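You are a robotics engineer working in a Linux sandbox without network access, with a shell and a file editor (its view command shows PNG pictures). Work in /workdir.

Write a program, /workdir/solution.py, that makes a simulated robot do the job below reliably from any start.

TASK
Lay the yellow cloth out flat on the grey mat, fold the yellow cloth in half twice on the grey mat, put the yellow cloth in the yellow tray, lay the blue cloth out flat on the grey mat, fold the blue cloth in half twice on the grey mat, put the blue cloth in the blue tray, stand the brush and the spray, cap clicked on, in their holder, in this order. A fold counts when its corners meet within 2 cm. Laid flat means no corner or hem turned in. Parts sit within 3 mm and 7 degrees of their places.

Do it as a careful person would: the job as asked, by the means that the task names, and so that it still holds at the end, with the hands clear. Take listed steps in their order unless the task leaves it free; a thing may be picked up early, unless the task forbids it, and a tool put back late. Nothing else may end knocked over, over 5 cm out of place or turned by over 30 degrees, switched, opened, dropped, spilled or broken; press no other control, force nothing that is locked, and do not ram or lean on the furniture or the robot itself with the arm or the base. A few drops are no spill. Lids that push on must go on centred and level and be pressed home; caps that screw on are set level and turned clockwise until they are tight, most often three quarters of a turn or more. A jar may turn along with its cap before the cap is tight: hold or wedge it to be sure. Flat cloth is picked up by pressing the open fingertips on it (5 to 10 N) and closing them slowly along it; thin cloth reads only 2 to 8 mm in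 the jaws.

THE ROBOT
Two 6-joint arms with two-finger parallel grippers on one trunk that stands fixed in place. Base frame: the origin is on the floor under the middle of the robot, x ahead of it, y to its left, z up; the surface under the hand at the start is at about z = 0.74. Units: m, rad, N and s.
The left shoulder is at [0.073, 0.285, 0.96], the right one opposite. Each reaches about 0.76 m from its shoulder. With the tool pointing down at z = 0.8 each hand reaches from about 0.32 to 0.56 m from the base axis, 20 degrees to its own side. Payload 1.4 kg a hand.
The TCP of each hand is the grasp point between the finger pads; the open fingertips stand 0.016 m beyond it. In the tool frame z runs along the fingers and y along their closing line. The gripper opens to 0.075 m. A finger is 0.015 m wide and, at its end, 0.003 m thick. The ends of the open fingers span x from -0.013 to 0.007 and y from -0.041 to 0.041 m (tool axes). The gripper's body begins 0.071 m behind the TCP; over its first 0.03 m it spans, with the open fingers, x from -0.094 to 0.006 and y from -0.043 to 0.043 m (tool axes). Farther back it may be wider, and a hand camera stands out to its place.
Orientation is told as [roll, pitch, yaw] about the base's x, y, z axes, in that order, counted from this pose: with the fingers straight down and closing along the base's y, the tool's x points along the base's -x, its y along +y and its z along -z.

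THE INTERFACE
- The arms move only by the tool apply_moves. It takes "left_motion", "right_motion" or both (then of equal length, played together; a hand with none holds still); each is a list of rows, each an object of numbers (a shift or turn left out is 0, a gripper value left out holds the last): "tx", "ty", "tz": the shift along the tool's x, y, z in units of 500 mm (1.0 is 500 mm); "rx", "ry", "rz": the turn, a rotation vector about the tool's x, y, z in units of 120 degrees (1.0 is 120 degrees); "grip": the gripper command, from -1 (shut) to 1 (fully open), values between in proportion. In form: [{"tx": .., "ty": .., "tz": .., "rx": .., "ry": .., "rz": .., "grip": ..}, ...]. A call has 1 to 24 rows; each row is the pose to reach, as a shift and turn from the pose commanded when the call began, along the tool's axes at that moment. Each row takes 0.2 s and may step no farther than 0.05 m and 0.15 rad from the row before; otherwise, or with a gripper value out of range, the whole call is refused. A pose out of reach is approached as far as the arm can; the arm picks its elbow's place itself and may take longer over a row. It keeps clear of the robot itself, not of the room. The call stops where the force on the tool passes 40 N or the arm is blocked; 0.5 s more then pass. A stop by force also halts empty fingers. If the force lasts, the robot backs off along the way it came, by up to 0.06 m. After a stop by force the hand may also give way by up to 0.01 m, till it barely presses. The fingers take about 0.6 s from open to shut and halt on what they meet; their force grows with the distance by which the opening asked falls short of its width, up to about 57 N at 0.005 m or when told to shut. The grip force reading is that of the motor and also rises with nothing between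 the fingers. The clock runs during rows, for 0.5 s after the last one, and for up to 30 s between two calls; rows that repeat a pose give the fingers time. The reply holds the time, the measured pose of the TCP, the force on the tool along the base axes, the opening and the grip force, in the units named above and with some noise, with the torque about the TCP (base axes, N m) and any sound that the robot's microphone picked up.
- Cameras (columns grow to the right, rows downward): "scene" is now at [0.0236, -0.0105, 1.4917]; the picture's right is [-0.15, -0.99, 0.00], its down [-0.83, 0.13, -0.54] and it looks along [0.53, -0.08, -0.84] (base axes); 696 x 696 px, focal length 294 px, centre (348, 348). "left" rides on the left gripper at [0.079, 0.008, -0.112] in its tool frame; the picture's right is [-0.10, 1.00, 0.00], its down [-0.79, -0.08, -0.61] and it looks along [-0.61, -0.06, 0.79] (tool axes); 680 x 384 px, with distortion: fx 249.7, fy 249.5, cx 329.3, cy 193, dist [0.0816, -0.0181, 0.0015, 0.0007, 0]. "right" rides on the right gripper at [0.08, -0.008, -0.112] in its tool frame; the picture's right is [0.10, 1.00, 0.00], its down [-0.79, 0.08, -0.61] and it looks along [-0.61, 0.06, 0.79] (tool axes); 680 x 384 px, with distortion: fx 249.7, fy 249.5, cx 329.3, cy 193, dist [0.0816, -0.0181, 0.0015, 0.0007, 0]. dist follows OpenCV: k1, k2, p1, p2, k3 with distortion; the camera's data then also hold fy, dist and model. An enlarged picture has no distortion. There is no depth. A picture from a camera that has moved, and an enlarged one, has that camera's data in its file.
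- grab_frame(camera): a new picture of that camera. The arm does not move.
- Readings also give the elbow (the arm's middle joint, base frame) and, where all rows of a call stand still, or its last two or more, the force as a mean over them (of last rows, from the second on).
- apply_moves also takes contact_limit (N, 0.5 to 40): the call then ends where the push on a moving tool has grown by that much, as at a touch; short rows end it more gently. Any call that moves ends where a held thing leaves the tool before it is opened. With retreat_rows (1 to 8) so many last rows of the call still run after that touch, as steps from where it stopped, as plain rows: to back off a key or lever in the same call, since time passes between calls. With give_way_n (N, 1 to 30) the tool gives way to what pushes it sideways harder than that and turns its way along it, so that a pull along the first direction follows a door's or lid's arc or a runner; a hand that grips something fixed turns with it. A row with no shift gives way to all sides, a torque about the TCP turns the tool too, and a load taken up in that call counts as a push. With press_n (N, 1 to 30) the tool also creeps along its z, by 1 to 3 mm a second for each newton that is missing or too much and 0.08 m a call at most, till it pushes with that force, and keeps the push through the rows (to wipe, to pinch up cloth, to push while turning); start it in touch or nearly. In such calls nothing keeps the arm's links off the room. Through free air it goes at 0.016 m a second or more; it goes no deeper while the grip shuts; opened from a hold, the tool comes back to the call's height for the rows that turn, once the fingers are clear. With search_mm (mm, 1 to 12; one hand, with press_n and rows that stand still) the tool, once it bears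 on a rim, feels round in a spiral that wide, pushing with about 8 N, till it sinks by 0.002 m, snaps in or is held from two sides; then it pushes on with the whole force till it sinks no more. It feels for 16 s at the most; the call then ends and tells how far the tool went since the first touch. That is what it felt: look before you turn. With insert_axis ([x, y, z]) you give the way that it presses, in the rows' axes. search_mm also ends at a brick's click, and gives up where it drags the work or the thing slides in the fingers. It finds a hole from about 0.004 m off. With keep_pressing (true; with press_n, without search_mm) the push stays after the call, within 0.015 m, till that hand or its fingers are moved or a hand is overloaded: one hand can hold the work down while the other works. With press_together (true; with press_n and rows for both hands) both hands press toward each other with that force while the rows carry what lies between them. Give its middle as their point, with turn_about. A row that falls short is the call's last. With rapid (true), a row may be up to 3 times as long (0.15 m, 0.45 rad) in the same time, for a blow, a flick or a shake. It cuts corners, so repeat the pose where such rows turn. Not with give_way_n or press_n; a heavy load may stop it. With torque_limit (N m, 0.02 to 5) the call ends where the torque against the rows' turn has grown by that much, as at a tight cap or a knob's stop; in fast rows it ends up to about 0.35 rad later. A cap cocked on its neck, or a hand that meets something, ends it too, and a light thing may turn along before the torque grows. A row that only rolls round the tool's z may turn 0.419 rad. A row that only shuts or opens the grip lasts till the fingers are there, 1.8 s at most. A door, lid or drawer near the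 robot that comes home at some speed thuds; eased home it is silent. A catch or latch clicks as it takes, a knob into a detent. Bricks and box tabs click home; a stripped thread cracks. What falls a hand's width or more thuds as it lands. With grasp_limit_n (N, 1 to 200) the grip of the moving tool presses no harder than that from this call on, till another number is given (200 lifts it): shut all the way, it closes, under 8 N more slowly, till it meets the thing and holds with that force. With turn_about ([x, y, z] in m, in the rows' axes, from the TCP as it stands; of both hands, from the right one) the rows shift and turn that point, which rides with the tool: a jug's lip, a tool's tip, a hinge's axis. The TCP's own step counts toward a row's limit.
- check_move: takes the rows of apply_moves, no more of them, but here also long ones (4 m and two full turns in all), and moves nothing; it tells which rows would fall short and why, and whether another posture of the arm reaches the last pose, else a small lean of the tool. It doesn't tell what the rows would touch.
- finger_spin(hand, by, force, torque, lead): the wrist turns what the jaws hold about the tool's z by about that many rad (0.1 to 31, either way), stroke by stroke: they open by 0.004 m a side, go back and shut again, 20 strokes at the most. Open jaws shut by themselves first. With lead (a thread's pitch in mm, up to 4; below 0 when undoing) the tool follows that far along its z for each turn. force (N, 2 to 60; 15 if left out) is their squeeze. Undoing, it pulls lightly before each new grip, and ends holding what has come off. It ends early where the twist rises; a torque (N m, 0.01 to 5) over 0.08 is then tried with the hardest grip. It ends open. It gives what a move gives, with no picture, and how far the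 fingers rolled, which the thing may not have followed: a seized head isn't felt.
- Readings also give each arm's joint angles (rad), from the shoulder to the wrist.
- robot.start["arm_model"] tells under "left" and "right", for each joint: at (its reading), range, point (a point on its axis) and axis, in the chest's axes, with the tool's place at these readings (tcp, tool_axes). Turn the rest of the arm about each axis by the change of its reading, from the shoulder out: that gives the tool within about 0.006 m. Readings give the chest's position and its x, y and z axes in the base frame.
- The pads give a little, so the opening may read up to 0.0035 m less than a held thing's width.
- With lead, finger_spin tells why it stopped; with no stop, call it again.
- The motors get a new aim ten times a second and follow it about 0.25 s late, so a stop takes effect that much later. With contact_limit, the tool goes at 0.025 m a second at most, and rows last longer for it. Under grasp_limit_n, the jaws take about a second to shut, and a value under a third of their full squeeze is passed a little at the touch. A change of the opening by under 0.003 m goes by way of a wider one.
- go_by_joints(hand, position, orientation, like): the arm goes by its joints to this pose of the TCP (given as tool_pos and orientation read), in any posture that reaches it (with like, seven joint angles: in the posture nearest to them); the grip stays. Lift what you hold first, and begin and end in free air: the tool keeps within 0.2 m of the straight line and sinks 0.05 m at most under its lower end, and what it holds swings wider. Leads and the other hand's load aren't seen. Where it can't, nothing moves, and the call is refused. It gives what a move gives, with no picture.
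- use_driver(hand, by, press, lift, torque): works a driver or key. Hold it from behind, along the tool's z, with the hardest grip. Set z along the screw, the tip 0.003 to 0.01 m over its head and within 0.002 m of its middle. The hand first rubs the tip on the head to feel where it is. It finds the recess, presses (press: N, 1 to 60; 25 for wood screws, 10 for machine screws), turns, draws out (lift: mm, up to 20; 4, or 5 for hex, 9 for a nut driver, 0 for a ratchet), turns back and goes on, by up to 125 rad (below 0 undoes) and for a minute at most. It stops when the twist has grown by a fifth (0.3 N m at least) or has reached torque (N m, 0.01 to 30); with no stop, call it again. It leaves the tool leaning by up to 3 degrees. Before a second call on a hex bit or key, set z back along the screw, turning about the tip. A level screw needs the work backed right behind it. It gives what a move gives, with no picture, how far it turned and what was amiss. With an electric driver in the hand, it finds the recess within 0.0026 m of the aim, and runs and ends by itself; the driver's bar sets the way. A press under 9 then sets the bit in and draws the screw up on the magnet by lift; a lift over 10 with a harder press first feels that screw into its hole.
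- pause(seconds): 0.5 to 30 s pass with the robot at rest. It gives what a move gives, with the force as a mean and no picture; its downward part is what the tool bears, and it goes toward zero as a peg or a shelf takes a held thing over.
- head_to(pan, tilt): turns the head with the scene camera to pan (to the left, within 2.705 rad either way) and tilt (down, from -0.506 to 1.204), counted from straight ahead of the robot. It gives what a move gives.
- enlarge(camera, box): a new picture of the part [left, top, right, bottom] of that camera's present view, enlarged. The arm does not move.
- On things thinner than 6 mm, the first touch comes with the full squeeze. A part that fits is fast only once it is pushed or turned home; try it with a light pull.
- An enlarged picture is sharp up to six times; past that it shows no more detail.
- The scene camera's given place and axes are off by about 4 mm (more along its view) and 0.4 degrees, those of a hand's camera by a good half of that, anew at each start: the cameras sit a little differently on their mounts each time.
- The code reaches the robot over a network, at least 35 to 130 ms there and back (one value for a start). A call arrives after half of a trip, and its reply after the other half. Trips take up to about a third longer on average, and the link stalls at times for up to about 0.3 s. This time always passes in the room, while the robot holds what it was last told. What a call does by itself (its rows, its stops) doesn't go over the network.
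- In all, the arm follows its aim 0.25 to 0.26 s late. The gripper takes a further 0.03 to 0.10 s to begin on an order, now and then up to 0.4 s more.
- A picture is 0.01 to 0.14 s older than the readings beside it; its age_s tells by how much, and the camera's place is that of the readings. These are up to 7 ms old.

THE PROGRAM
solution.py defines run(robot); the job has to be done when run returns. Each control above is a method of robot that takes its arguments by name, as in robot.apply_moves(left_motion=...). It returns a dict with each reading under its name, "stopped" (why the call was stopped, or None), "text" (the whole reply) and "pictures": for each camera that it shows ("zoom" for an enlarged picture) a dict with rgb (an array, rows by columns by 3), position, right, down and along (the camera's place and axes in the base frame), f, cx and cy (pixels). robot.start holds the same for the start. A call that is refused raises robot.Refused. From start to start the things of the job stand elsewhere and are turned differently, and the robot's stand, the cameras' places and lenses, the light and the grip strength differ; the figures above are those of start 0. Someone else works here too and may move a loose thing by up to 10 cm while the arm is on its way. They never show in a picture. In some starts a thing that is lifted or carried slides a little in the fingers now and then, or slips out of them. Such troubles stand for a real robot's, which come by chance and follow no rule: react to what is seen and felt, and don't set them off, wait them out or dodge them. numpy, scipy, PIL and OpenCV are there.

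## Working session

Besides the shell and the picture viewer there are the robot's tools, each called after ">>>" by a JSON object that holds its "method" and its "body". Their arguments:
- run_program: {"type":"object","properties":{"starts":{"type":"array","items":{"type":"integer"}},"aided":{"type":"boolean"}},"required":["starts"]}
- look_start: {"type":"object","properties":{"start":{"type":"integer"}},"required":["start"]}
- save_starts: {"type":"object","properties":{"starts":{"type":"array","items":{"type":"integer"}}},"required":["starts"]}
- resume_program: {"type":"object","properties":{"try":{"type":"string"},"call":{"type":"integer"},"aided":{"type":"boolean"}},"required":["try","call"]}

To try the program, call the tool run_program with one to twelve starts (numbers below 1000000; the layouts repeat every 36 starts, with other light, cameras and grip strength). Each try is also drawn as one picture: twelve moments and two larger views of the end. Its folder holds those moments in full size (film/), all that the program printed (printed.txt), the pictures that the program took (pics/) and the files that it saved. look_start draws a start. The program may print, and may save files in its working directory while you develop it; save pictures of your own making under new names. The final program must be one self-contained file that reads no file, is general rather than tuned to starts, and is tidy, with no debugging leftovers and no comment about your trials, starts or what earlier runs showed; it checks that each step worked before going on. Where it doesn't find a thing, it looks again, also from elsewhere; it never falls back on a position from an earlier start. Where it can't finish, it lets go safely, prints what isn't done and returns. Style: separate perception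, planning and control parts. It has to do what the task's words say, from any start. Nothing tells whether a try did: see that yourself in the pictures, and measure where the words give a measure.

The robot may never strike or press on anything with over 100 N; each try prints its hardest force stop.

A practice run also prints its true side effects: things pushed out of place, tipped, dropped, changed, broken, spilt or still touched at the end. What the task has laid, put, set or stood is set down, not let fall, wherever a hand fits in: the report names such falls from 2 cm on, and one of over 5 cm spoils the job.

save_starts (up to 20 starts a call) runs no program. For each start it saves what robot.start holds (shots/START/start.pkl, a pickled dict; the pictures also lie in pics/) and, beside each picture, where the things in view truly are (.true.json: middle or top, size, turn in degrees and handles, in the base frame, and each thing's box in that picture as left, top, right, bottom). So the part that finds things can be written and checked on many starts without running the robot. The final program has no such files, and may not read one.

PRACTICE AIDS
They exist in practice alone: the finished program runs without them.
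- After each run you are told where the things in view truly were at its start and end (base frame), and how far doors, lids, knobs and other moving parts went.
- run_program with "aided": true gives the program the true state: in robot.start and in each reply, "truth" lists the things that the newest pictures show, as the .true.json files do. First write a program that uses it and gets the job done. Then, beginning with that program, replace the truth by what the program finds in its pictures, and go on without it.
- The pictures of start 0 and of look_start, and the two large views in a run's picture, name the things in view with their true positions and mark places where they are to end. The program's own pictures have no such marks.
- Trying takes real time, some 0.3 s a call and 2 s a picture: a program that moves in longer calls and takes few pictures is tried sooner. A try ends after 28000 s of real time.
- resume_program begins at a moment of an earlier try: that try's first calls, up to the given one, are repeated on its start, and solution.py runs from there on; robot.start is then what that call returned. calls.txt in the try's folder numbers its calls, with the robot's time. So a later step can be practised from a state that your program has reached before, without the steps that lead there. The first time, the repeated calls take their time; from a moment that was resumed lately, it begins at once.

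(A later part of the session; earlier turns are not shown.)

```bash
cd /workdir && cat src/50_control.py src/60_setup.py src/40_plan.py
```

```text
# ----------------------------------------------------------------------------
# Control: moves, cameras and touches
# ----------------------------------------------------------------------------

ROW_TIME, MAX_ROWS = 0.2, 24
FREE_GRIP = 200.0  # the grasp limit that is none


def grip_value(opening):
    return float(np.clip(2 * opening / FULL_OPENING - 1, -1, 1))


class Motion:
    """Moves the hands between true poses, keeping track of what is commanded."""

    def __init__(self, robot):
        self.robot = robot
        self.reply = robot.start
        self.arms = {hand: Arm(hand) for hand in HANDS}
        self.command = {hand: self.reading(hand) for hand in HANDS}
        self.adrift = dict.fromkeys(HANDS, False)
        self.opening = {hand: FULL_OPENING if self.width(hand) > 0.07 else self.width(hand) for hand in HANDS}

    def call(self, name, **arguments):
        reply = getattr(self.robot, name)(**arguments)
        if "left_tool_pos" in reply:
            self.reply = reply
        return reply

    def reading(self, hand):
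        turn = Rotation.from_euler("xyz", self.reply[hand + "_orientation"]).as_matrix()
        return Pose(np.array(self.reply[hand + "_tool_pos"], float), turn @ POINTING_DOWN)

    def pose(self, hand):
        return self.arms[hand].true_pose(self.reading(hand))

    def width(self, hand):
        return self.reply[hand + "_gripper_width"]

    def squeeze(self, hand):
        return self.reply[hand + "_gripper_force"]

    def force(self, hand):
        return np.array(self.reply[hand + "_force"], float)

    def _rows(self, hand, steps):
        start, rows = self.command[hand], []
        for pose, opening in steps:
            shift = start.R.T @ (pose.p - start.p) / 0.5
            turn = rot_vector(start.R.T @ pose.R) / np.radians(120)
            values = map(float, (*shift, *turn, grip_value(opening)))
            rows.append(dict(zip(("tx", "ty", "tz", "rx", "ry", "rz", "grip"), values)))
        return rows

    def _short_rows(self, rows, scale):
        """The rows cut up so that none steps too far, each with the number of the row that it came from."""
        last, result = self.command, []
        for number, row in enumerate(rows):
            poses = {hand: self.arms[hand].within_reach(pose) for hand, (pose, _) in row.items()}
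            count = 1 + int(max(max(norm(pose.p - last[hand].p) / 0.049, norm(rot_vector(last[hand].R.T @ pose.R)) / 0.147)
                                for hand, pose in poses.items()) / scale)
            result += [(number, {hand: (last[hand].towards(pose, (k + 1) / count), row[hand][1]) for hand, pose in poses.items()})
                       for k in range(count)]
            last = poses
        return result

    def play(self, steps, persist=False, **options):
        """Run rows of (commanded pose, opening) per hand. Returns why they ended early, or None.

        With persist they go on after a row that falls short or in which the jaws come up empty.
        """
        rows = [{hand: way[min(k, len(way) - 1)] for hand, way in steps.items()} for k in range(max(map(len, steps.values())))]
        while rows:
            short = self._short_rows(rows, 3 if options.get("rapid") else 1)
            numbers, part = zip(*short[:MAX_ROWS])
            reply = self.call("apply_moves", **{hand + "_motion": self._rows(hand, [row[hand] for row in part])
                                                for hand in steps}, **options)
            cut = reply["stopped"] or " ".join(f"{key} {reply[key]}" for key in reply if "out of reach" in key)
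            row = re.search(r"row (\d+)", cut)
            done = int(np.clip(int(row.group(1)), 1, len(part))) if row else len(part)
            for hand in steps:
                self.command[hand], self.opening[hand] = part[done - 1][hand]
            for hand in HANDS:
                if reply["stopped"] or f"{hand} hand" in cut:
                    self.command[hand] = self.reading(hand)
                    self.adrift[hand] |= not reply["stopped"]
            if cut and not (persist and ("out of reach" in cut or "left the tool" in cut)):
                return cut
            rows = rows[numbers[done - 1] + 1:] if cut else [row for _, row in short[MAX_ROWS:]]
        return None

    def resume_command(self, hand):
        """In free air, command the pose anew if a row has fallen short or the hand is far from it."""
        if self.adrift[hand] or norm(self.lead(hand).p) > 0.025:
            command = self.command[hand]
            angles = Rotation.from_matrix(command.R @ POINTING_DOWN).as_euler("xyz")
            try:
                self.call("go_by_joints", hand=hand, position=command.p.tolist(), orientation=angles.tolist(),
                          like=list(self.reply[hand + "_joint angles"]))
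                self.adrift[hand] = False
            except self.robot.Refused:
                pass

    def steps(self, ways, speed, openings=None, leads=None):
        """Rows through the true poses in ways, all hands passing theirs together."""
        rows = {hand: [] for hand in ways}
        last, passed = dict(self.command), {hand: self.reading(hand) for hand in ways}
        for poses in zip(*ways.values()):
            aims = {hand: self.arms[hand].reading_for(pose) for hand, pose in zip(ways, poses)}
            goal = {hand: aim.led(leads[hand]) if leads else self.arms[hand].overcoming(passed[hand], aim)
                    for hand, aim in aims.items()}
            passed = aims
            count = max(max(norm(goal[hand].p - last[hand].p) / (speed * ROW_TIME),
                            norm(rot_vector(last[hand].R.T @ goal[hand].R)) / 0.14) for hand in ways)
            count = max(1, int(np.ceil(count)))
            for hand in ways:
                opening = (openings or {}).get(hand, self.opening[hand])
                rows[hand] += [(last[hand].towards(goal[hand], (k + 1) / count), opening) for k in range(count)]
            last.update(goal)
        return rows

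    def move(self, ways, speed=0.22, openings=None, leads=None, **options):
        return self.play(self.steps(ways, speed, openings, leads), **options)

    def travel(self, ways, openings=None, **options):
        """Go through these true poses in free air, turning the joints evenly."""
        rows = {hand: [] for hand in ways}
        last = {hand: self.arms[hand].joints(self.command[hand]) for hand in ways}
        for poses in zip(*ways.values()):
            goal = {hand: self.arms[hand].joints(self.arms[hand].reading_for(pose)) for hand, pose in zip(ways, poses)}
            for count in itertools.count(1):
                part = {hand: [self.arms[hand].chain(q)[0] for q in np.linspace(last[hand], goal[hand], count + 1)]
                        for hand in ways}
                if all(norm(b.p - a.p) < 0.06 and norm(rot_vector(a.R.T @ b.R)) < 0.24
                       for way in part.values() for a, b in zip(way, way[1:])):
                    break
            for hand in ways:
                rows[hand] += [(pose, (openings or {}).get(hand, self.opening[hand])) for pose in part[hand][1:]]
            last = goal
        for hand, way in rows.items():
            (end, opening), before = way.pop(), way[-1][0] if way else self.command[hand]
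            way += [(before.towards(end, share), opening) for share in (0.55, 0.85, 1.0, 1.0)]
        return self.play(rows, rapid=True, **options)

    def lead(self, hand):
        """How far the command is ahead of the reading."""
        command, reading = self.command[hand], self.reading(hand)
        return Pose(command.p - reading.p, command.R @ reading.R.T)

    def press(self, poses, force):
        """From just above, press down at these true poses. Returns the leads that keep the push."""
        lags = {hand: self.lead(hand) for hand in poses}
        leads = {hand: lags[hand].led(self.arms[hand].give(pose, -force * UP)) for hand, pose in poses.items()}
        rows = self.steps({hand: [pose] for hand, pose in poses.items()}, 0.1, leads=lags)
        for hand, pose in poses.items():
            touch, opening = rows[hand][-1]
            push = self.arms[hand].reading_for(pose).led(leads[hand])
            rows[hand] += [(touch, opening), (push, opening)]
        self.play(rows)
        return leads

    def settle(self, goals, reach=0.0015, turn=0.006, tries=4):
        """Push the commands on until the hands, which trail them, stand at these true poses."""
        goals = {hand: self.arms[hand].reading_for(pose) for hand, pose in goals.items()}
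        for _ in range(tries):
            steps = {}
            for hand, goal in goals.items():
                arm, now = self.arms[hand], self.reading(hand)
                if norm(goal.tip - now.tip) > reach or norm(rot_vector(goal.R @ now.R.T)) > turn:
                    q, aimed = arm.joints(now), arm.joints(self.command[hand])
                    error = np.clip(arm.joints(goal) - q, -0.03, 0.03)
                    lead = np.sign(error) * np.clip(np.sign(error) * (aimed - q), 0.6 * arm.LAG, 3 * arm.LAG)
                    aim = arm.chain(np.where(abs(error) > min(0.0012, reach), q + error + lead, aimed))[0]
                    steps[hand] = [(aim, self.opening[hand])]
            if not steps:
                return None
            cut = self.play(steps)
            if cut:
                return cut
        return None

    def grip(self, openings, rows=1, **options):
        """Take the jaws to these openings evenly, with the hands standing still."""
        return self.play({hand: [(self.command[hand], self.opening[hand] + (goal - self.opening[hand]) * (k + 1) / rows)
                                 for k in range(rows)] for hand, goal in openings.items()}, **options)


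class Cameras:
    """Takes pictures and gives them their cameras' true poses."""

    def __init__(self, motion):
        self.motion = motion
        self.correction = Pose(np.zeros(3), np.eye(3))
        self.wide, self.head = {}, None

    def _take(self, camera, name, **arguments):
        reply = self.motion.call(name, camera=camera, **arguments)
        view = View(next(iter(reply["pictures"].values())))
        if camera == "scene":
            view.pose = Pose(view.told.p + self.correction.p, self.correction.R @ view.told.R)
        else:
            view.pose = self.motion.arms[camera].true_camera(self.motion.reading(camera), view.told)
        return view

    def whole(self, camera):
        self.wide[camera] = self._take(camera, "grab_frame")
        return self.wide[camera]

    def enlarged(self, camera, box):
        return self._take(camera, "enlarge", box=[int(round(v)) for v in box])

    def scene(self, places, border=0.0, height=0.0):
        """An enlarged scene picture that holds these places on the table."""
        wide = self.wide["scene"]
        corners = [at(place + border * corner, z) for place in np.atleast_2d(places)
                   for corner in SQUARE for z in (0.0, height)]
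        pixels = wide.project(corners)
        size = len(wide.rgb)
        half = float(np.clip(np.ptp(pixels, axis=0).max() / 2, size / 12, size / 2))
        middle = np.clip((pixels.min(0) + pixels.max(0)) / 2, half, size - half)
        return self.enlarged("scene", [*(middle - half), *(middle + half)])

    def glance(self, find):
        """Turn the head this way and that until find(view) gives something, and turn it back."""
        pan, tilt = self.head
        for more_pan, more_tilt in ((0.0, 0.0), (0.4, -0.1), (-0.4, -0.1)):
            self.motion.call("head_to", pan=pan + more_pan, tilt=tilt + more_tilt)
            found = find(self.enlarged("scene", [140, 140, 556, 556]))
            if found:
                break
        self.motion.call("head_to", pan=pan, tilt=tilt)
        return found

    def close_up(self, hand, points):
        """An enlarged picture from a hand that holds these points."""
        wide = self.whole(hand)
        pixels, size = wide.project(points), np.array(wide.rgb.shape[1::-1])
        half = size / 2 * np.clip((np.ptp(pixels, axis=0) / size).max(), 0.25, 0.7)
        middle = np.clip((pixels.min(0) + pixels.max(0)) / 2, half, size - half)
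        return self.enlarged(hand, [*(middle - half), *(middle + half)])


def by_hand(way):
    """A list of poses per hand, from a list of steps that each give every hand's pose."""
    return {hand: [step[hand] for step in way] for hand in way[0]}


class Hands:
    """Takes the hands between their parking places and the work."""

    def __init__(self, motion, cameras, room):
        self.motion, self.cameras, self.room = motion, cameras, room

    def approach(self, poses, openings=None):
        """Whether the hands got from their parking places to these poses."""
        via = self.room.way_in(poses)
        if via is None: DBG(' APPROACH no way')  #DEV
        if via is None or self.motion.travel(by_hand(via + [poses]), openings, persist=True):
            return False
        for hand in poses:
            self.motion.resume_command(hand)
        if any(norm(self.motion.pose(hand).tip - pose.tip) > 0.02 for hand, pose in poses.items()): DBG(' APPROACH off', [((self.motion.pose(hand).tip - pose.tip) * 1e3).round() for hand, pose in poses.items()])  #DEV
        return all(norm(self.motion.pose(hand).tip - pose.tip) < 0.035 for hand, pose in poses.items())

    def park(self, hands, rise=0.0):
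        motion, poses = self.motion, {hand: self.motion.pose(hand) for hand in hands}
        if rise:
            poses = {hand: self.room.raised(hand, pose, rise * UP) or pose.moved(rise * UP) for hand, pose in poses.items()}
            motion.move(by_hand([poses]), speed=0.15, persist=True)
        parked, via = {hand: parking_pose(hand) for hand in hands}, self.room.way_in(poses)
        if via is None and len(hands) > 1:
            for hand in sorted(hands, key=lambda hand: poses[hand].p[0]):
                self.park([hand])
            return
        motion.travel(by_hand((via or []) + [parked]), persist=True)
        for hand in hands:
            motion.resume_command(hand)

def sighting_poses(arm, mat):
    """Hand poses of varied posture from which the camera sees most of the mat."""
    wishes = [(-0.16, 0.08, 0.20, 0.1, 0.15), (-0.08, 0.07, 0.15, 1.3, 0.15), (-0.05, 0.10, 0.13, 0.7, 0.45),
              (-0.14, -0.04, 0.16, 0.0, 0.35), (-0.02, 0.00, 0.13, 1.0, 0.10), (-0.12, 0.02, 0.21, 0.6, 0.20),
              (-0.10, 0.13, 0.14, 0.9, 0.05)]
    poses = []
    for x, y, height, yaw, lean in wishes:
        point = at(mat.place([x, y * arm.side]), height)
        point[0] = max(point[0], 0.26)
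        options = (Pose(point, tool_axes(-arm.side * yaw, lean + more)) for more in np.arange(0, 0.5, 0.05))
        poses += list(itertools.islice((pose for pose in options if arm.margin(pose) > 0.15), 1))
    return poses


def set_up(motion, cameras):
    """Clear the view, find the mat and calibrate the scene camera and both arms against it."""
    motion.move({hand: [parking_pose(hand)] for hand in HANDS}, openings=dict.fromkeys(HANDS, FULL_OPENING))
    for pan, tilt in ((-0.1, 1.0), (0.1, 0.9), (-0.3, 0.9)):
        motion.call("head_to", pan=pan, tilt=tilt)
        mat = find_mat(cameras.whole("scene"))
        view = mat and cameras.scene(mat.middle, MAT_HALF + 0.04)
        fit = mat and fit_camera_to_mat(view, mat, (25, 12, 5, 3))
        if fit:
            break
    else:
        raise Failed("the mat was not found")
    cameras.head = pan, tilt
    shift = (view.told.p - fit[0].p) * [1, 1, 0]
    mat.middle = mat.middle + shift[:2]
    cameras.correction = Pose(fit[0].p + shift - view.told.p, fit[0].R @ view.told.R.T)
    cameras.wide["scene"].pose = fit[0].moved(shift)
    for hand in HANDS:
        arm, sightings = motion.arms[hand], []
        fingertips = fingertip_gaps(cameras.enlarged(hand, [250, 120, 420, 216]), motion.reading(hand),
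                                    motion.width(hand))
        for pose in sighting_poses(arm, mat):
            motion.travel({hand: [pose]})
            view = cameras.whole(hand)
            fit = fit_camera_to_mat(view, mat, (32, 15, 6, 3), gripper_shadow(view))
            if fit:
                sightings.append(Sighting(motion.reading(hand), view.told, *fit))
                arm.errors = fit_arm_errors(arm, sightings, fingertips)
        DBG(hand, len(sightings), 'sightings, last err', fit and np.degrees(rot_vector(fit[0].R @ view.pose.R.T)).round(2), fit and ((fit[0].p - view.pose.p) * 1e3).round(1), bool(fingertips))
        if len(sightings) < 3:
            raise Failed(f"the {hand} camera does not see the mat")
        motion.travel({hand: [parking_pose(hand)]})
    return mat

# ----------------------------------------------------------------------------
# Planning: the room, and hand poses in it
# ----------------------------------------------------------------------------

JOINT_MARGINS = (0.12, 0.04)  # the usual one, and the least
ARM_GAP, ROOM_GAP = 0.02, 0.012
AIR_GAP = 0.032  # between hands that carry the cloth
MOST_LEAN, MOST_ROLL = 0.7, 0.62
PINCH_OPENING, NARROW_OPENING = 0.05, 0.042


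class Room:
    """Both arms and what they must keep clear of."""

    PLATE = np.array([0.203, 0.447, 0.008])  # the plate under the arms: front edge, half width, half thickness
    PLATE_HEIGHT, ARM_FOOT = 0.88, 0.07
    LEFT_LIMIT = 0.475  # of the work space, from the mat's middle

    def __init__(self, arms, mat):
        self.arms, self.mat = arms, mat
        self.things, self.trays = {}, {}
        self.joint_margin = JOINT_MARGINS[0]

    def plan(self, planner, *arguments):
        """What a planner finds in this room, if need be with the joints close to their ends."""
        for self.joint_margin in JOINT_MARGINS:
            plan = planner(self, *arguments)
            if plan:
                break
        self.joint_margin = JOINT_MARGINS[0]
        return plan

    def gap(self, hand, pose, opening=PINCH_OPENING, ignore=()):
        """The least room between this arm and anything but the other arm."""
        arm = self.arms[hand]
        balls = arm.balls(pose, opening)
        x, y, z, radius = balls.T
        beyond = np.maximum(np.c_[x, abs(y), abs(z - self.PLATE_HEIGHT)] - self.PLATE, 0)
        foot = np.hypot(np.hypot(x - arm.base[0], y - arm.base[1]), np.maximum(z - 1.0, 0)) - self.ARM_FOOT
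        gaps = [(np.linalg.norm(beyond, axis=1) - radius).min(), (foot - radius).min(),
                (self.mat.middle[1] + self.LEFT_LIMIT - y - radius).min(),
                (z - radius - TABLE)[len(FINGER_BALLS):].min()]
        low = balls[z - radius < TABLE + 0.12]
        return min(gaps + [clearance(low, thing) for name, thing in self.things.items() if name not in ignore and len(low)])

    def allows(self, hand, *poses, least=ROOM_GAP, **options):
        return all(self.arms[hand].margin(pose) > self.joint_margin and self.gap(hand, pose, **options) > least
                   for pose in poses)

    def arm_balls(self, hand, pose, opening=PINCH_OPENING):
        """The arm where it truly is, and where the robot takes it to be."""
        arm = self.arms[hand]
        both = np.array([arm.balls(pose, opening), arm.balls(arm.reading_for(pose), opening)])
        both[:, len(FINGER_BALLS) + len(HAND_BALLS):, 3] += 0.007
        return both

    def apart(self, poses, least=ARM_GAP):
        return len(poses) < 2 or min(map(clearance, *(self.arm_balls(hand, poses[hand]) for hand in HANDS))) > least

    def swing_is_free(self, starts, ends):
        """Whether the arms can turn their joints evenly from these poses to those."""
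        joints = {hand: np.linspace(self.arms[hand].joints(starts[hand]), self.arms[hand].joints(ends[hand]), 14)
                  for hand in ends}
        for k in range(12, 0, -1):
            poses = {hand: self.arms[hand].chain(joints[hand][k])[0] for hand in ends}
            if not self.apart(poses, 0.01) or any(self.gap(hand, pose) < 0.006 for hand, pose in poses.items()):
                return False
        return True

    def way_in(self, poses):
        """Poses to pass between the parking places and these, or None."""
        parked = {hand: parking_pose(hand) for hand in poses}
        if self.swing_is_free(parked, poses):
            return []
        for rise, aside, ahead in itertools.product((0.07, 0.14, 0.2), (0.0, 0.05), (0.0, 0.05)):
            via = {hand: self.raised(hand, pose, [ahead, SIDE[hand] * aside, rise]) for hand, pose in poses.items()}
            if all(via.values()) and self.swing_is_free(via, poses) and self.swing_is_free(parked, via):
                return [via]
        return None

    def raised(self, hand, pose, shift, **options):
        """The fingertips shifted so, with the hand tilted outward as far as the arm needs; or None."""
        outward = unit(pose.p[:2] - self.arms[hand].base[:2])
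        poses = (tip_pose(pose.tip + shift, tilted(tilt * outward) @ pose.R) for tilt in np.arange(0, 0.9, 0.05))
        return next((pose for pose in poses if self.allows(hand, pose, **options)), None)


def rim_balls(tray):
    return np.array([[*at(place, TRAY_RIM - 0.002), -0.003] for place in resampled(tray.place(SQUARE * TRAY_HALF), 0.012)])


def column_balls(place, radius, height):
    return np.array([[*at(place, z), radius] for z in np.arange(height - radius / 2, 0, -radius)])


def parking_pose(hand):
    return Pose(np.array([0.33, 0.29 if hand == "left" else -0.34, 1.14]), tool_axes(0.0, 0.75))


def tilted(tilt):
    """The turn that makes downward fingers point toward tilt, by the angle that is its length."""
    return rot(np.r_[-left_of(tilt), 0.0])


@dataclass
class Pinch:
    """Where and how a hand sets its open fingertips on the table."""
    place: np.ndarray
    yaw: float
    lean: float
    opening: float = PINCH_OPENING
    anchor: float = 0.0  # 1 or -1: the finger on that side of the tool's y stays put as the jaws close
    roll: float = 0.0  # lifts the finger on the tool's +y side

    def pose(self, height=0.0, width=None):
        """The hand's pose, so high above the table, when the jaws have closed to this width."""
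        width = self.opening if width is None else width
        place = self.place + (self.opening - width) / 2 * self.drift
        axes = rot(np.r_[self.roll * along(self.yaw), 0.0]) @ tool_axes(self.yaw, self.lean)
        return tip_pose(at(place, height + 0.005 * abs(np.sin(self.lean)) + width / 2 * abs(np.sin(self.roll))), axes)

    @property
    def drift(self):
        """The way that the hand goes as the jaws close."""
        return self.anchor * left_of(along(self.yaw))


@dataclass
class Hold:
    """Where a hand holds cloth in the air; tilt is the level direction of its fingers, times the angle."""
    point: np.ndarray
    yaw: float
    tilt: np.ndarray

    def pose(self):
        return tip_pose(self.point, tilted(self.tilt) @ tool_axes(self.yaw))


def azimuth(room, hand, place):
    return heading(place[:2] - room.arms[hand].base[:2])


def own_turn(room, hand, place, yaw):
    """The same direction, counted within half a turn of the arm's own."""
    return azimuth(room, hand, place) + wrap(yaw - azimuth(room, hand, place))


def reachable_hold(room, hand, point, yaw, tilt=(0.0, 0.0)):
    """The hold nearest to the wished one that the arm can take, or None."""
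    bearing = azimuth(room, hand, point)
    yaw = float(np.clip(yaw, bearing - 1.8, bearing + 1.8))
    for more in sorted(np.arange(-0.6, 1.3, 0.1), key=abs):
        hold = Hold(point, yaw, np.asarray(tilt) + more * along(bearing))
        if room.allows(hand, hold.pose()):
            return hold
    return None


def pair_of_holds(room, points, yaws, tilts):
    """Holds for both hands near the wished tilts, but leaning apart as far as it takes; or None."""
    line = unit(points["left"][:2] - points["right"][:2])
    spreads = [spread * line for spread in np.arange(0.0, 0.9, 0.15)] + [np.array([0.0, spread]) for spread in (0.2, 0.4, 0.6)]
    for spread, outward in sorted(itertools.product(spreads, (0.0, 0.3, 0.6)), key=lambda pair: norm(np.r_[pair])):
        holds = {}
        for hand in HANDS:
            tilt = tilts[hand] - SIDE[hand] * spread + outward * along(azimuth(room, hand, points[hand]))
            tilt = (tilt @ line) * line + np.clip(tilt @ left_of(line), -MOST_ROLL, MOST_ROLL) * left_of(line)
            holds[hand] = reachable_hold(room, hand, points[hand], yaws[hand], tilt)
        if all(holds.values()) and room.apart({hand: hold.pose() for hand, hold in holds.items()}, AIR_GAP):
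            return holds
        if not all(holds.values()) and not spread.any():
            break
    return None


def leaning_pinches(room, hand, places, yaw, **options):
    """For each lean at which the hand can set its fingertips down at all these places, those pinches; best first."""
    leans = sorted(np.arange(-0.4, MOST_LEAN + 0.01, 0.1), key=lambda lean: abs(lean - 0.12))
    rows = ([Pinch(place, own_turn(room, hand, places[0], yaw), lean, **options) for place in places] for lean in leans)
    return [row for row in rows if room.allows(hand, *(pinch.pose() for pinch in row), row[-1].pose(0.04))]


def pinch_place(cloth, target, yaw, opening=PINCH_OPENING, inset=0.002):
    """The place nearest to the target at which both fingertips stand on the cloth, or None."""
    places = Grid(target, 0.05, 0.002).points()[..., :2].reshape(-1, 2)
    feet = turned(SQUARE * [0.005, opening / 2 + 0.002], yaw)
    places = places[cloth.grid.look_up(cloth.depth, places[:, None] + feet).min(1) >= inset]
    return places[np.linalg.norm(places - target, axis=1).argmin()] if len(places) else None


def pinch_options(room, hand, cloth, target, yaws, yaw_cost, opening=PINCH_OPENING):
    """The pinches near a point of the cloth that the hand can take, each with its cost, the cheapest first."""
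    options = []
    for yaw in yaws:
        place = pinch_place(cloth, target, yaw, opening)
        for pinch, in [] if place is None else leaning_pinches(room, hand, [place], yaw, opening=opening):
            options.append((yaw_cost(pinch.yaw) + 2 * (pinch.lean - 0.1) ** 2 + 20 * norm(place - target), pinch))
    return sorted(options, key=lambda option: option[0])


def pair_of_pinches(room, options, most=40):
    """The cheapest pair among both hands' options that the arms can get to, and its cost; or None."""
    balls = {hand: [room.arm_balls(hand, pinch.pose(), pinch.opening) for _, pinch in options[hand][:most]] for hand in HANDS}
    pairs = sorted(itertools.product(*(range(len(balls[hand])) for hand in HANDS)),
                   key=lambda pair: options["left"][pair[0]][0] + options["right"][pair[1]][0])
    apart = ((left, right) for left, right in pairs
             if all(clearance(*both) > ARM_GAP for both in zip(balls["left"][left], balls["right"][right])))
    for left, right in itertools.islice(apart, 6):
        chosen = {"left": options["left"][left], "right": options["right"][right]}
        if room.way_in({hand: pinch.pose(0.04) for hand, (_, pinch) in chosen.items()}) is not None:
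            return sum(cost for cost, _ in chosen.values()), {hand: pinch for hand, (_, pinch) in chosen.items()}
    return None
```

```bash
cd /workdir && cat src/80_clothjob.py src/70_clothhands.py
```

```text
# ----------------------------------------------------------------------------
# The job: one cloth
# ----------------------------------------------------------------------------

LOOSE, FLAT, HALVED, QUARTERED, STOWED = range(5)


class ClothJob:
    """Lays one cloth flat, folds it twice and puts it into its tray, looking at it after every action."""

    ACTIONS = 60
    STATES = ("is not laid flat", "is not folded", "is folded only once", "is not in its tray")
    GOOD_HEM, POOR_HEM = 0.4, -0.6
    BLUNT, TIP = 0.009, 0.025  # the most that is missing of a corner that arches, and of one whose tip alone is turned in
    MOST_TURNS = 3

    def __init__(self, motion, cameras, room, colour, side):
        self.cameras, self.room, self.colour, self.side, self.trays = cameras, room, colour, side, room.trays
        self.hands = ClothHands(motion, cameras, room, colour, self.undisturbed)
        self.overview = self.tray = self.cloth = self.quad = None
        self.state = LOOSE
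        self.spine = self.crease = None  # the directions in which the first and the second fold lie
        self.held = np.zeros(2)  # the direction of the edge last held, the longer the less it is worth holding again
        self.layings = []  # the ways in which the cloth has been laid down since it was last spread
        self.tried = Counter()  # remedies since it was last laid down
        self.fresh, self.drawn_corners = True, []
        self.free_hem = None  # the direction of the hem to hang it by, when it has been turned over or folded badly
        self.turns, self.smoothings = 0, 0  # how often it has been turned over, and hung from lying spread since
        self.last = "heap"  #DEV

    def survey(self):
        return self.cameras.scene(self.room.mat.place([[-0.22, -0.2 * self.side], [0.26, 0.45 * self.side]]))

    def find_tray(self):
        self.overview = self.survey()
        if not (self.tray and tray_is_at(self.overview, self.colour, self.tray)):
            self.tray = find_tray(self.overview, self.colour) or self.cameras.glance(lambda view: find_tray(view, self.colour))
            if not self.tray:
                raise Failed(f"the {self.colour} tray was not found")
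            self.room.things[self.colour + " tray"] = rim_balls(self.tray)
            self.trays[self.colour] = self.tray
            DBG(' TRAY', self.colour, self.room.mat.offset(self.tray.middle).round(3), np.degrees(self.tray.yaw).round())

    def look(self):
        self.find_tray()
        cloth = find_cloth(self.overview, self.colour, self.tray)
        if cloth is None and self.state != QUARTERED:
            cloth = self.cameras.glance(lambda view: find_cloth(view, self.colour, self.tray))
        self.cloth = cloth and (find_cloth(self.cameras.scene(cloth.outline[::10], 0.02, 0.02), self.colour, self.tray) or cloth)
        self.quad = self.cloth and Quad(self.cloth)
        SEEN(self, self.last)  #DEV

    def undisturbed(self):
        now = self.survey()
        if has_moved(self.overview, now, self.colour): DBG(' DISTURBED'); SAVE('before', self.overview); SAVE('moved', now)  #DEV
        return not has_moved(self.overview, now, self.colour)

    def assess(self):
        """How far the job has got: a step on from before, as far as before, or back at the start."""
        cloth, quad, half = self.cloth, self.quad, CLOTH_SIDE / 2
        if cloth is None:
            if self.state != QUARTERED:
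                raise Failed(f"the {self.colour} cloth was not found")
            SAVE('tray', self.cameras.scene(self.tray.middle, 0.11))
            return STOWED
        if self.state >= HALVED and self.crease is not None and is_folded(quad, self.crease, half, half):
            return QUARTERED
        if self.state >= FLAT and self.spine is not None and is_folded(quad, self.spine, CLOTH_SIDE, half):
            return HALVED
        return FLAT if self.is_flat() and overhang(self.room.mat, cloth.outline) < 0.002 else LOOSE

    def corner_key(self, k):
        return tuple(self.quad.corners[k] > self.quad.middle)

    def bad_corners(self):
        """The corners that may be turned in, the worst first. One that stays a little blunt when wiped only arches."""
        gaps, blunt = self.quad.corner_gaps, self.BLUNT * (1 if self.turns < self.MOST_TURNS else 2)
        return [k for k in np.argsort(-gaps) if not self.cloth.tip(self.quad.corners[k])
                and not (gaps[k] < blunt and self.tried[plan_corner_wipe, self.corner_key(k)])]

    def is_flat(self):
        return has_full_size(self.cloth, self.quad) and not self.bad_corners()

    def remedy(self, key, most, planner, action, *arguments):
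        """Plan and do something that leaves the cloth lying, at most so many times. Returns whether it was tried."""
        plan = self.tried[planner, key] < most and self.room.plan(planner, self.cloth, self.quad, *arguments)
        if plan:
            self.last = planner.__name__[5:]  #DEV
            self.tried[planner, key] += 1
            action(plan)
        return bool(plan)

    def shift(self):
        return self.remedy(None, 4, plan_shift, self.hands.slide)

    def stretch(self):
        """Draw a pleat out, as long as that makes the cloth larger."""
        return self.remedy(round(self.cloth.area / 0.002), 1, plan_stretch, self.hands.slide)

    def mend_corners(self, corners):
        """Pull a rumpled corner out, or wipe a tip open that is turned up."""
        return any(self.quad.corner_gaps[k] > self.TIP and self.remedy(self.corner_key(k), 1, plan_corner_pull, self.hands.slide, k)
                   or self.remedy(self.corner_key(k), 1, plan_corner_wipe, self.hands.wipe, k) for k in corners)

    def turn_over(self):
        """Lay the cloth on its other face, where a tip that is turned under can be wiped. Returns whether that is due."""
        bad = self.bad_corners()
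        if not bad or self.tried["missed"] > 1 or self.smoothings < 2 and self.quad.corner_gaps[bad[0]] > self.TIP:
            return False
        plans = (plan_hang(self.room, self.cloth, self.quad.hem((bad[0] + k) % 4, self.cloth), True) for k in (1, 2))
        _, plan = min(filter(None, plans), key=lambda option: option[0], default=(None, None))
        if plan and self.lay(plan, "turn"):
            self.free_hem, self.turns, self.smoothings = -plan.onward, self.turns + 1, 0
        return bool(plan)

    def lay(self, plan, how, held=(0.0, 0.0)):
        """Whether the hands have hung the cloth and laid it down by this plan."""
        done = self.hands.hang(plan)
        if done:
            self.laid(how, held)
        else:
            self.tried["missed"] += 1
        return done

    def laid(self, how, held=(0.0, 0.0)):
        self.last = how  #DEV
        self.fresh, self.free_hem = False, None
        self.layings.append(how)
        self.held = np.asarray(held)
        self.tried.clear()

    def hang(self, least, hems=None):
        """Hang the cloth by its likeliest hem, rather another than the last times. Returns whether one is good enough."""
        def repeats(hem):
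            return max(0.0, norm(self.held) + 2 * self.held @ left_of(unit(hem.ends[0] - hem.ends[1]))) / 3

        best = None
        hems = hems or self.cloth.hems() + [self.quad.hem(k, self.cloth) for k in range(4) if self.cloth.area > SPREAD_AREA]
        for score, hem in sorted(((hem.score - 0.6 * repeats(hem), hem) for hem in hems), key=lambda pair: -pair[0])[:6]:
            if score < least or self.tried["missed"] > 2 or best and -3 * score > best[0]:
                break
            cost, plan = plan_hang(self.room, self.cloth, hem) or (np.inf, None)
            DBG(' hem', hem.ends.round(3).tolist(), round(score, 2), round(cost, 2), plan and (plan.onward[0], plan.ramp))
            if plan and (best is None or cost - 3 * score < best[0]):
                best = cost - 3 * score, plan, hem
        if best:
            _, plan, hem = best
            if not self.lay(plan, "hang", plan.onward * (min(repeats(hem), 1.0) + 1)):
                self.held = 2 * left_of(unit(hem.ends[0] - hem.ends[1]))
        return bool(best)

    def unhook(self):
        """Lift the cloth off a tray that it lies on, so that it does not tow that along. Returns whether it had to."""
        trays = [tray for tray in self.trays.values() if contact(self.cloth, tray) is not None]
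        plan = trays and self.layings[-1:] != ["unhook"] and plan_unhook(self.room, self.cloth, trays[0])
        if plan:
            self.layings.append("unhook")
            self.last = "unhook"  #DEV
            DBG(' unhook', [p.place.round(3) for p in plan.pinches.values()], plan.onward.round(2))
            self.hands.drag(plan, 0.1)
        return bool(plan)

    def span(self):
        """Hang the cloth by two tips that lie far apart. Returns whether there was a way to."""
        pairs = [(norm(a.place - b.place) + 0.04 * (a.square + b.square), (a.place, b.place))
                 for a, b in itertools.combinations(self.cloth.corners, 2) if norm(a.place - b.place) > 0.17]
        plans = (plan_span(self.room, self.cloth, tips) for _, tips in sorted(pairs, key=lambda pair: -pair[0])[:4])
        plan = next(filter(None, plans), None)
        if plan:
            self.laid("span")
            self.hands.span(plan)
        return bool(plan)

    def drag(self, height):
        """Draw the cloth onto the mat by a corner. Returns whether there was a way to."""
        things = [balls[0, :2] for name, balls in self.room.things.items() if name in (BRUSH.name, SPRAY.name, CAP.name)]
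        plan = plan_opening_drag(self.room, self.cloth, things, height, self.drawn_corners[-2:])
        if plan:
            (hand, pinch), = plan.pinches.items()
            DBG(' drag', height, hand, pinch.place.round(3), plan.way[-1][hand].tip.round(3), len(plan.way))
            if self.hands.drag(plan):
                self.laid("drag")
                self.drawn_corners += [pinch.place, plan.way[-1][hand].tip[:2]]
            else:
                self.drawn_corners.append(pinch.place)
        return bool(plan)

    def smooth(self):
        """Do the next thing for a cloth that lies spread. Returns whether there is any."""
        self.layings.clear()
        beyond = overhang(self.room.mat, self.cloth.outline)
        astray = beyond > 0.03 or beyond > 0.002 and abs(skew_of(self.quad, self.room.mat)) > 0.3
        return (astray and (self.rehang(self.GOOD_HEM) or self.shift())
                or self.quad.lengths.min() < 0.243 and self.stretch()
                or self.quad.lengths.min() < 0.232 and self.smoothings < 3 and self.rehang(self.POOR_HEM)
                or self.mend_corners(self.bad_corners())
                or beyond >= 0.002 and self.is_flat() and self.shift()
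                or self.turn_over()
                or self.rehang(self.POOR_HEM))

    def rehang(self, least):
        hung = self.hang(least)
        self.smoothings += hung
        return hung

    def untangle(self):
        """Do the next thing for a cloth that lies in a heap or in several layers. Returns whether there is any."""
        wide = self.cloth.area > SPREAD_AREA
        if not wide and (self.unhook() or (self.fresh or norm(self.cloth.middle - self.room.mat.middle) > 0.17) and self.drag(DRAG_HEIGHT)):
            return True
        hangs = len(list(itertools.takewhile("hang".__eq__, reversed(self.layings))))
        others = [how for how in self.layings if how != "hang"]
        return (self.hang(self.POOR_HEM + 0.5 * hangs - 2.0 * wide - 0.4 * (self.layings[-1:] == ["span"]))
                or others[-1:] != ["span"] and self.span()
                or self.drag(LIFT_HEIGHT) or self.drag(DRAG_HEIGHT) or self.span() or self.hang(-np.inf))

    def unfold(self):
        """Hang a cloth that has been turned over, or folded badly once, by its free hem. Returns whether it has one."""
        if self.free_hem is None:
            return False
        k = self.quad.facing(self.free_hem)
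        return (self.layings[-1:] == ["turn"] and self.mend_corners([j for j in self.bad_corners() if (j - k) % 4 < 2])
                or self.hang(-np.inf, [self.quad.hem(k, self.cloth)]))

    def flatten(self):
        if not (self.unfold() or is_spread(self.cloth, self.quad) and self.smooth() or self.untangle()):
            raise Failed(f"the hands have no way to the {self.colour} cloth")
        self.spine = self.crease = None

    def halve(self):
        plan = self.room.plan(plan_first_fold, self.cloth, self.quad, self.side)
        if not plan:
            return self.flatten()
        DBG(' fold1', np.degrees(heading(plan.onward)).round(), {h: (p.place.round(3).tolist(), round(float(p.lean), 1)) for h, p in plan.pinches.items()})
        if self.hands.fold(plan, doubled=False):
            self.laid("fold", 3 * plan.onward)
            self.last = "fold1"  #DEV
            self.spine, self.free_hem = plan.onward, -plan.onward

    def quarter(self):
        k = self.quad.facing(self.spine)
        spine, hem = self.quad.midpoints[[k, k - 2]]
        plan = self.room.plan(plan_second_fold, spine, hem, self.tray)
        if not plan:
            return self.flatten()
        DBG(' fold2', np.degrees(heading(plan.onward)).round(), 'spine', spine.round(3), {h: (p.place.round(3).tolist(), round(float(p.lean), 1)) for h, p in plan.pinches.items()})
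        if self.hands.fold(plan, doubled=True):
            self.laid("fold", 3 * plan.onward)
            self.last = "fold2"  #DEV
            self.spine, self.crease = left_of(plan.onward) * np.sign(spine[1] - hem[1]), plan.onward

    def stow(self):
        k = int(np.argmax(self.quad.corners @ (self.spine + self.crease)))
        inward = self.quad.inward(k)
        corner = self.cloth.outline[(self.cloth.outline @ inward).argmin()]
        plan = self.room.plan(plan_stow, corner, inward, self.tray)
        if not plan:
            return self.flatten()
        self.last = "stowed"  #DEV
        SAVE('empty', self.cameras.scene(self.tray.middle, 0.11))
        self.hands.drag(plan, 0.1, 0.003)

    def do(self):
        for _ in range(self.ACTIONS):
            self.look()
            self.state = self.assess()
            DBG('STATE', self.state)
            if self.state == STOWED:
                return
            DEV_HOOK(self)  #DEV
            (self.flatten, self.halve, self.quarter, self.stow)[self.state]()
        raise Failed(f"the {self.colour} cloth {self.STATES[self.state]}")


# ----------------------------------------------------------------------------
# Control: pinching, carrying and smoothing cloth
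# ----------------------------------------------------------------------------

class ClothHands(Hands):
    """Carries out the plans for a cloth. Each ends with the hands parked, and tells whether the cloth was handled."""

    EMPTY = 0.0005  # the most that jaws read which have shut on nothing
    SMOOTHING, TOP_LAYER, ALL_LAYERS = 4.0, 7.0, 23.0  # how hard the fingertips press
    SHUT, OPEN = np.linspace(1, 0, 10)[1:], np.linspace(0, 1, 9)[1:]
    SWEEP, TOP = 0.014, 0.02
    SQUEEZE = 50.0

    def __init__(self, motion, cameras, room, colour, undisturbed):
        super().__init__(motion, cameras, room)
        self.colour, self.undisturbed = colour, undisturbed

    def reach(self, pinches, share=1.0):
        """Whether the hands have got above these pinches, so far open, with the cloth still lying as it was seen."""
        return self.approach({hand: pinch.pose(0.04, share * pinch.opening) for hand, pinch in pinches.items()},
                             {hand: share * pinch.opening for hand, pinch in pinches.items()}) and self.undisturbed()

    def land(self, poses, force):
        above = {hand: pose.moved(0.008 * UP) for hand, pose in poses.items()}
        self.motion.move(by_hand([above]), speed=0.15)
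        self.motion.settle(above, reach=0.002, turn=0.008, tries=2)
        leads = self.motion.press(poses, force)
        DBG(' landed', force, STATE(self.motion, poses), 'miss', [((self.motion.pose(h).tip - p.tip)[:2] * 1e3).round(1).tolist() for h, p in poses.items()])
        return leads

    def pressed_pose(self, hand, pose, lead):
        return self.motion.arms[hand].reading_for(pose).led(lead)

    def stroke(self, pinches, leads, floor, shares):
        """Take the pressed jaws through these shares of their opening. The hand trembles, so that the rows keep their pace."""
        step, rows = shares[1] - shares[0], {hand: [] for hand in pinches}
        for (hand, pinch), (k, share) in itertools.product(pinches.items(), enumerate(shares)):
            pose = self.pressed_pose(hand, pinch.pose(floor, pinch.opening * np.clip(share + step / 2, 0, 1)), leads[hand])
            shift = 0.001 * (k % 2) * along(pinch.yaw) - np.sign(step) * min(0.007, 0.0035 * (k + 1)) * pinch.drift
            rows[hand].append((pose.moved(np.r_[shift, 0.0]), pinch.opening * share))
        self.motion.play(rows, persist=True, grasp_limit_n=FREE_GRIP)

    def squeeze(self, hands):
        """Tighten jaws that have halted on a loose pleat."""
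        loose = [hand for hand in hands if self.motion.squeeze(hand) < 0.7 * self.SQUEEZE and self.motion.width(hand) > self.EMPTY]
        if loose:
            self.motion.grip(dict.fromkeys(loose, 0.0), grasp_limit_n=self.SQUEEZE)
            DBG(' squeezed', STATE(self.motion, hands))

    def pinch(self, pinches, force=TOP_LAYER, floor=0.001, is_good=lambda hand: True):
        """Whether each hand has got hold of the cloth. One that has not smooths it out again, and tries harder."""
        if not self.reach(pinches):
            return False
        missed, leads = pinches, {}
        for more in (0.0, 4.0, 8.0):
            leads.update(self.land({hand: pinch.pose(floor) for hand, pinch in missed.items()}, force + more))
            SNAP(self, missed, 'landed')
            self.stroke(missed, leads, floor, self.SHUT)
            DBG(' closed', STATE(self.motion, missed))
            self.squeeze(missed)
            SNAP(self, missed, 'closed')
            missed = {hand: pinch for hand, pinch in missed.items() if self.motion.width(hand) < self.EMPTY or not is_good(hand)}
            if not missed:
                return True
            self.stroke(missed if more < 8.0 else pinches, leads, floor, self.OPEN)
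        return False

    def has_all_layers(self, hand, pinch):
        """Whether the cloth has been drawn in from both sides of the hand, with no layer left lying."""
        view = self.cameras.whole(hand)
        flaps = flap_lengths(view, self.colour, self.motion.pose(hand).tip[:2], pinch.yaw)
        DBG(' flaps', hand, (flaps * 1e3).round(), self.motion.pose(hand).tip[:2].round(4).tolist(), round(pinch.yaw, 3))
        SAVE('flaps', view)
        return flaps.sum() < CLOTH_SIDE - 0.012

    def carry(self, way, speed):
        self.motion.move(by_hand(way), speed=speed, persist=True)
        DBG(' carried', STATE(self.motion, way[0]))

    def gap(self):
        return norm(self.motion.pose("left").tip - self.motion.pose("right").tip)

    def let_go(self, poses, opening):
        self.motion.settle(poses, reach=0.004, turn=0.05, tries=1)
        SNAP(self, poses, 'down')
        self.motion.grip(dict.fromkeys(poses, opening))

    def spread(self, pinches, onward):
        """Set the held hem down, sweeping back so that it points outward, and open the jaws along the table."""
        motion, ahead, back = self.motion, np.r_[onward, 0.0], self.SWEEP + 0.009
        down = {hand: pinch.pose(0.001, 0.0).moved(-back * ahead) for hand, pinch in pinches.items()}
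        top = {hand: pose.moved(self.TOP * UP + self.SWEEP * ahead) for hand, pose in down.items()}
        self.carry([{hand: pose.moved(0.006 * UP) for hand, pose in top.items()}], 0.12)
        motion.settle(top, reach=0.003, turn=0.015, tries=2)
        SNAP(self, pinches, 'top')
        low = {hand: pose.moved(0.004 * UP) for hand, pose in down.items()}
        motion.move({hand: [pose.moved(-0.006 * ahead)] for hand, pose in low.items()}, speed=0.05, persist=True,
                    leads={hand: Pose(motion.lead(hand).p * UP, motion.lead(hand).R) for hand in pinches})
        motion.settle(low, reach=0.005, turn=0.012, tries=1)
        leads = {hand: Pose(lead.p + ahead * (0.005 - lead.p @ ahead), lead.R)
                 for hand, lead in motion.press(down, self.SMOOTHING).items()}
        DBG(' pressed', STATE(motion, pinches))
        SNAP(self, pinches, 'pressed')
        motion.play({hand: [(self.pressed_pose(hand, pinch.pose(0.001, pinch.opening * np.clip((k - 1) / 8, 0, 1)), leads[hand])
                             .moved(-back * ahead * max(0.0, 1 - (k + 1) / 4)), pinch.opening * np.clip((k - 2) / 8, 0, 1))
                            for k in range(11)] for hand, pinch in pinches.items()}, persist=True)
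        DBG(' spread', STATE(motion, pinches), [round(1e3 * (p.pose(0.001).tip - motion.pose(h).tip) @ ahead) for h, p in pinches.items()])
        SNAP(self, pinches, 'spread')

    def hang(self, plan):
        held = self.pinch(plan.pinches)
        if held:
            self.carry(plan.way, 0.18)
            gap = min(plan.gap + 0.004, self.gap() - 0.002)
            DBG(' gap', round(gap, 3), round(plan.gap, 3))
            AIR(self)
            way, pinches = plan_laying(self.room, plan, gap) or plan_laying(self.room, plan, plan.gap)
            self.carry(way, 0.16)
            if pinches:
                self.spread(pinches, plan.onward)
            else:
                self.let_go(way[-1], 0.025)
        self.park(plan.pinches, 0.05)
        return held

    def span(self, plan):
        held = self.pinch(plan.pinches)
        if held:
            self.carry(plan.way, 0.18)
            for gap in np.arange(plan.gap + 0.025, 0.34, 0.025):
                way = plain_way_down(self.room, plan, gap)
                if way:
                    self.carry(way[:1], 0.15)
                if not way or self.gap() < gap - 0.012:
                    break
            DBG(' gap', round(self.gap(), 3), round(plan.gap, 3))
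            AIR(self)
            way = next(filter(None, (plain_way_down(self.room, plan, gap) for gap in np.linspace(self.gap(), plan.gap, 3))))
            self.carry(way, 0.16)
            self.let_go(way[-1], 0.025)
        self.park(plan.pinches, 0.05)
        return held

    def wipe(self, pinches):
        """Set the shut fingertips on the cloth and open them along it."""
        reached = self.reach(pinches, 0.0)
        if reached:
            leads = self.land({hand: pinch.pose(0.001, 0.0) for hand, pinch in pinches.items()}, self.SMOOTHING)
            SNAP(self, pinches, 'unwiped')
            self.stroke(pinches, leads, 0.001, self.OPEN)
            DBG(' wiped', STATE(self.motion, pinches), [p.place.round(3) for p in pinches.values()])
            SNAP(self, pinches, 'wiped')
        self.park(pinches, 0.05)
        return reached

    def drag(self, plan, speed=0.15, floor=0.001):
        held = self.pinch(plan.pinches, floor=floor)
        if held:
            self.carry(plan.way, speed)
            self.let_go(plan.way[-1], 0.025)
        self.park(plan.pinches, 0.05)
        return held

    def fold(self, plan, doubled):
        force, floor = (self.ALL_LAYERS, 0.002) if doubled else (self.TOP_LAYER, 0.001)
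        held = self.pinch(plan.pinches, force, floor, lambda hand: not doubled or self.has_all_layers(hand, plan.pinches[hand]))
        if held:
            self.carry(plan.way[:2], 0.11)  #DEV
            SNAP(self, plan.pinches, 'lifted')
            AIR(self)
            plan.way = plan.way[2:]  #DEV
            *down, clear, beyond = plan.way
            self.carry(down, 0.11)
            self.let_go(down[-1], 0.018)
            self.carry([clear], 0.06)
            self.motion.settle(clear, reach=0.003, turn=0.05, tries=1)
            self.carry([beyond], 0.06)
            SNAP(self, plan.pinches, 'free')
        self.park(plan.pinches, 0.05)
        return held

    def slide(self, plan):
        motion, reached = self.motion, self.reach(plan.pinches)
        if reached:
            poses = {hand: pinch.pose(0.001) for hand, pinch in plan.pinches.items()}
            self.land(poses, self.SMOOTHING)
            rows, count = {}, 4 + int(max(map(norm, plan.shifts.values())) / 0.008)
            for hand, pose in poses.items():
                arm, shift, start = motion.arms[hand], np.r_[plan.shifts[hand], 0.0], motion.command[hand]
                end = arm.overcoming(arm.reading_for(pose), arm.reading_for(pose.moved(shift)))
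                end = end.led(arm.give(pose, self.SMOOTHING * (0.8 * unit(shift) - 1.5 * UP))) if shift.any() else start
                rows[hand] = [(start.towards(end, min(1.0, (k + 1) / count)), 0.0) for k in range(count + 1)]
            motion.play(rows, persist=True)
            DBG(' slid', STATE(motion, poses), [((motion.pose(h).tip - p.tip)[:2] * 1e3).round().tolist() for h, p in poses.items()], [(d * 1e3).round().tolist() for d in plan.shifts.values()])
            motion.move({hand: [motion.pose(hand).moved(0.012 * UP)] for hand in poses}, speed=0.1, persist=True)
        self.park(plan.pinches, 0.04)
        return reached
```

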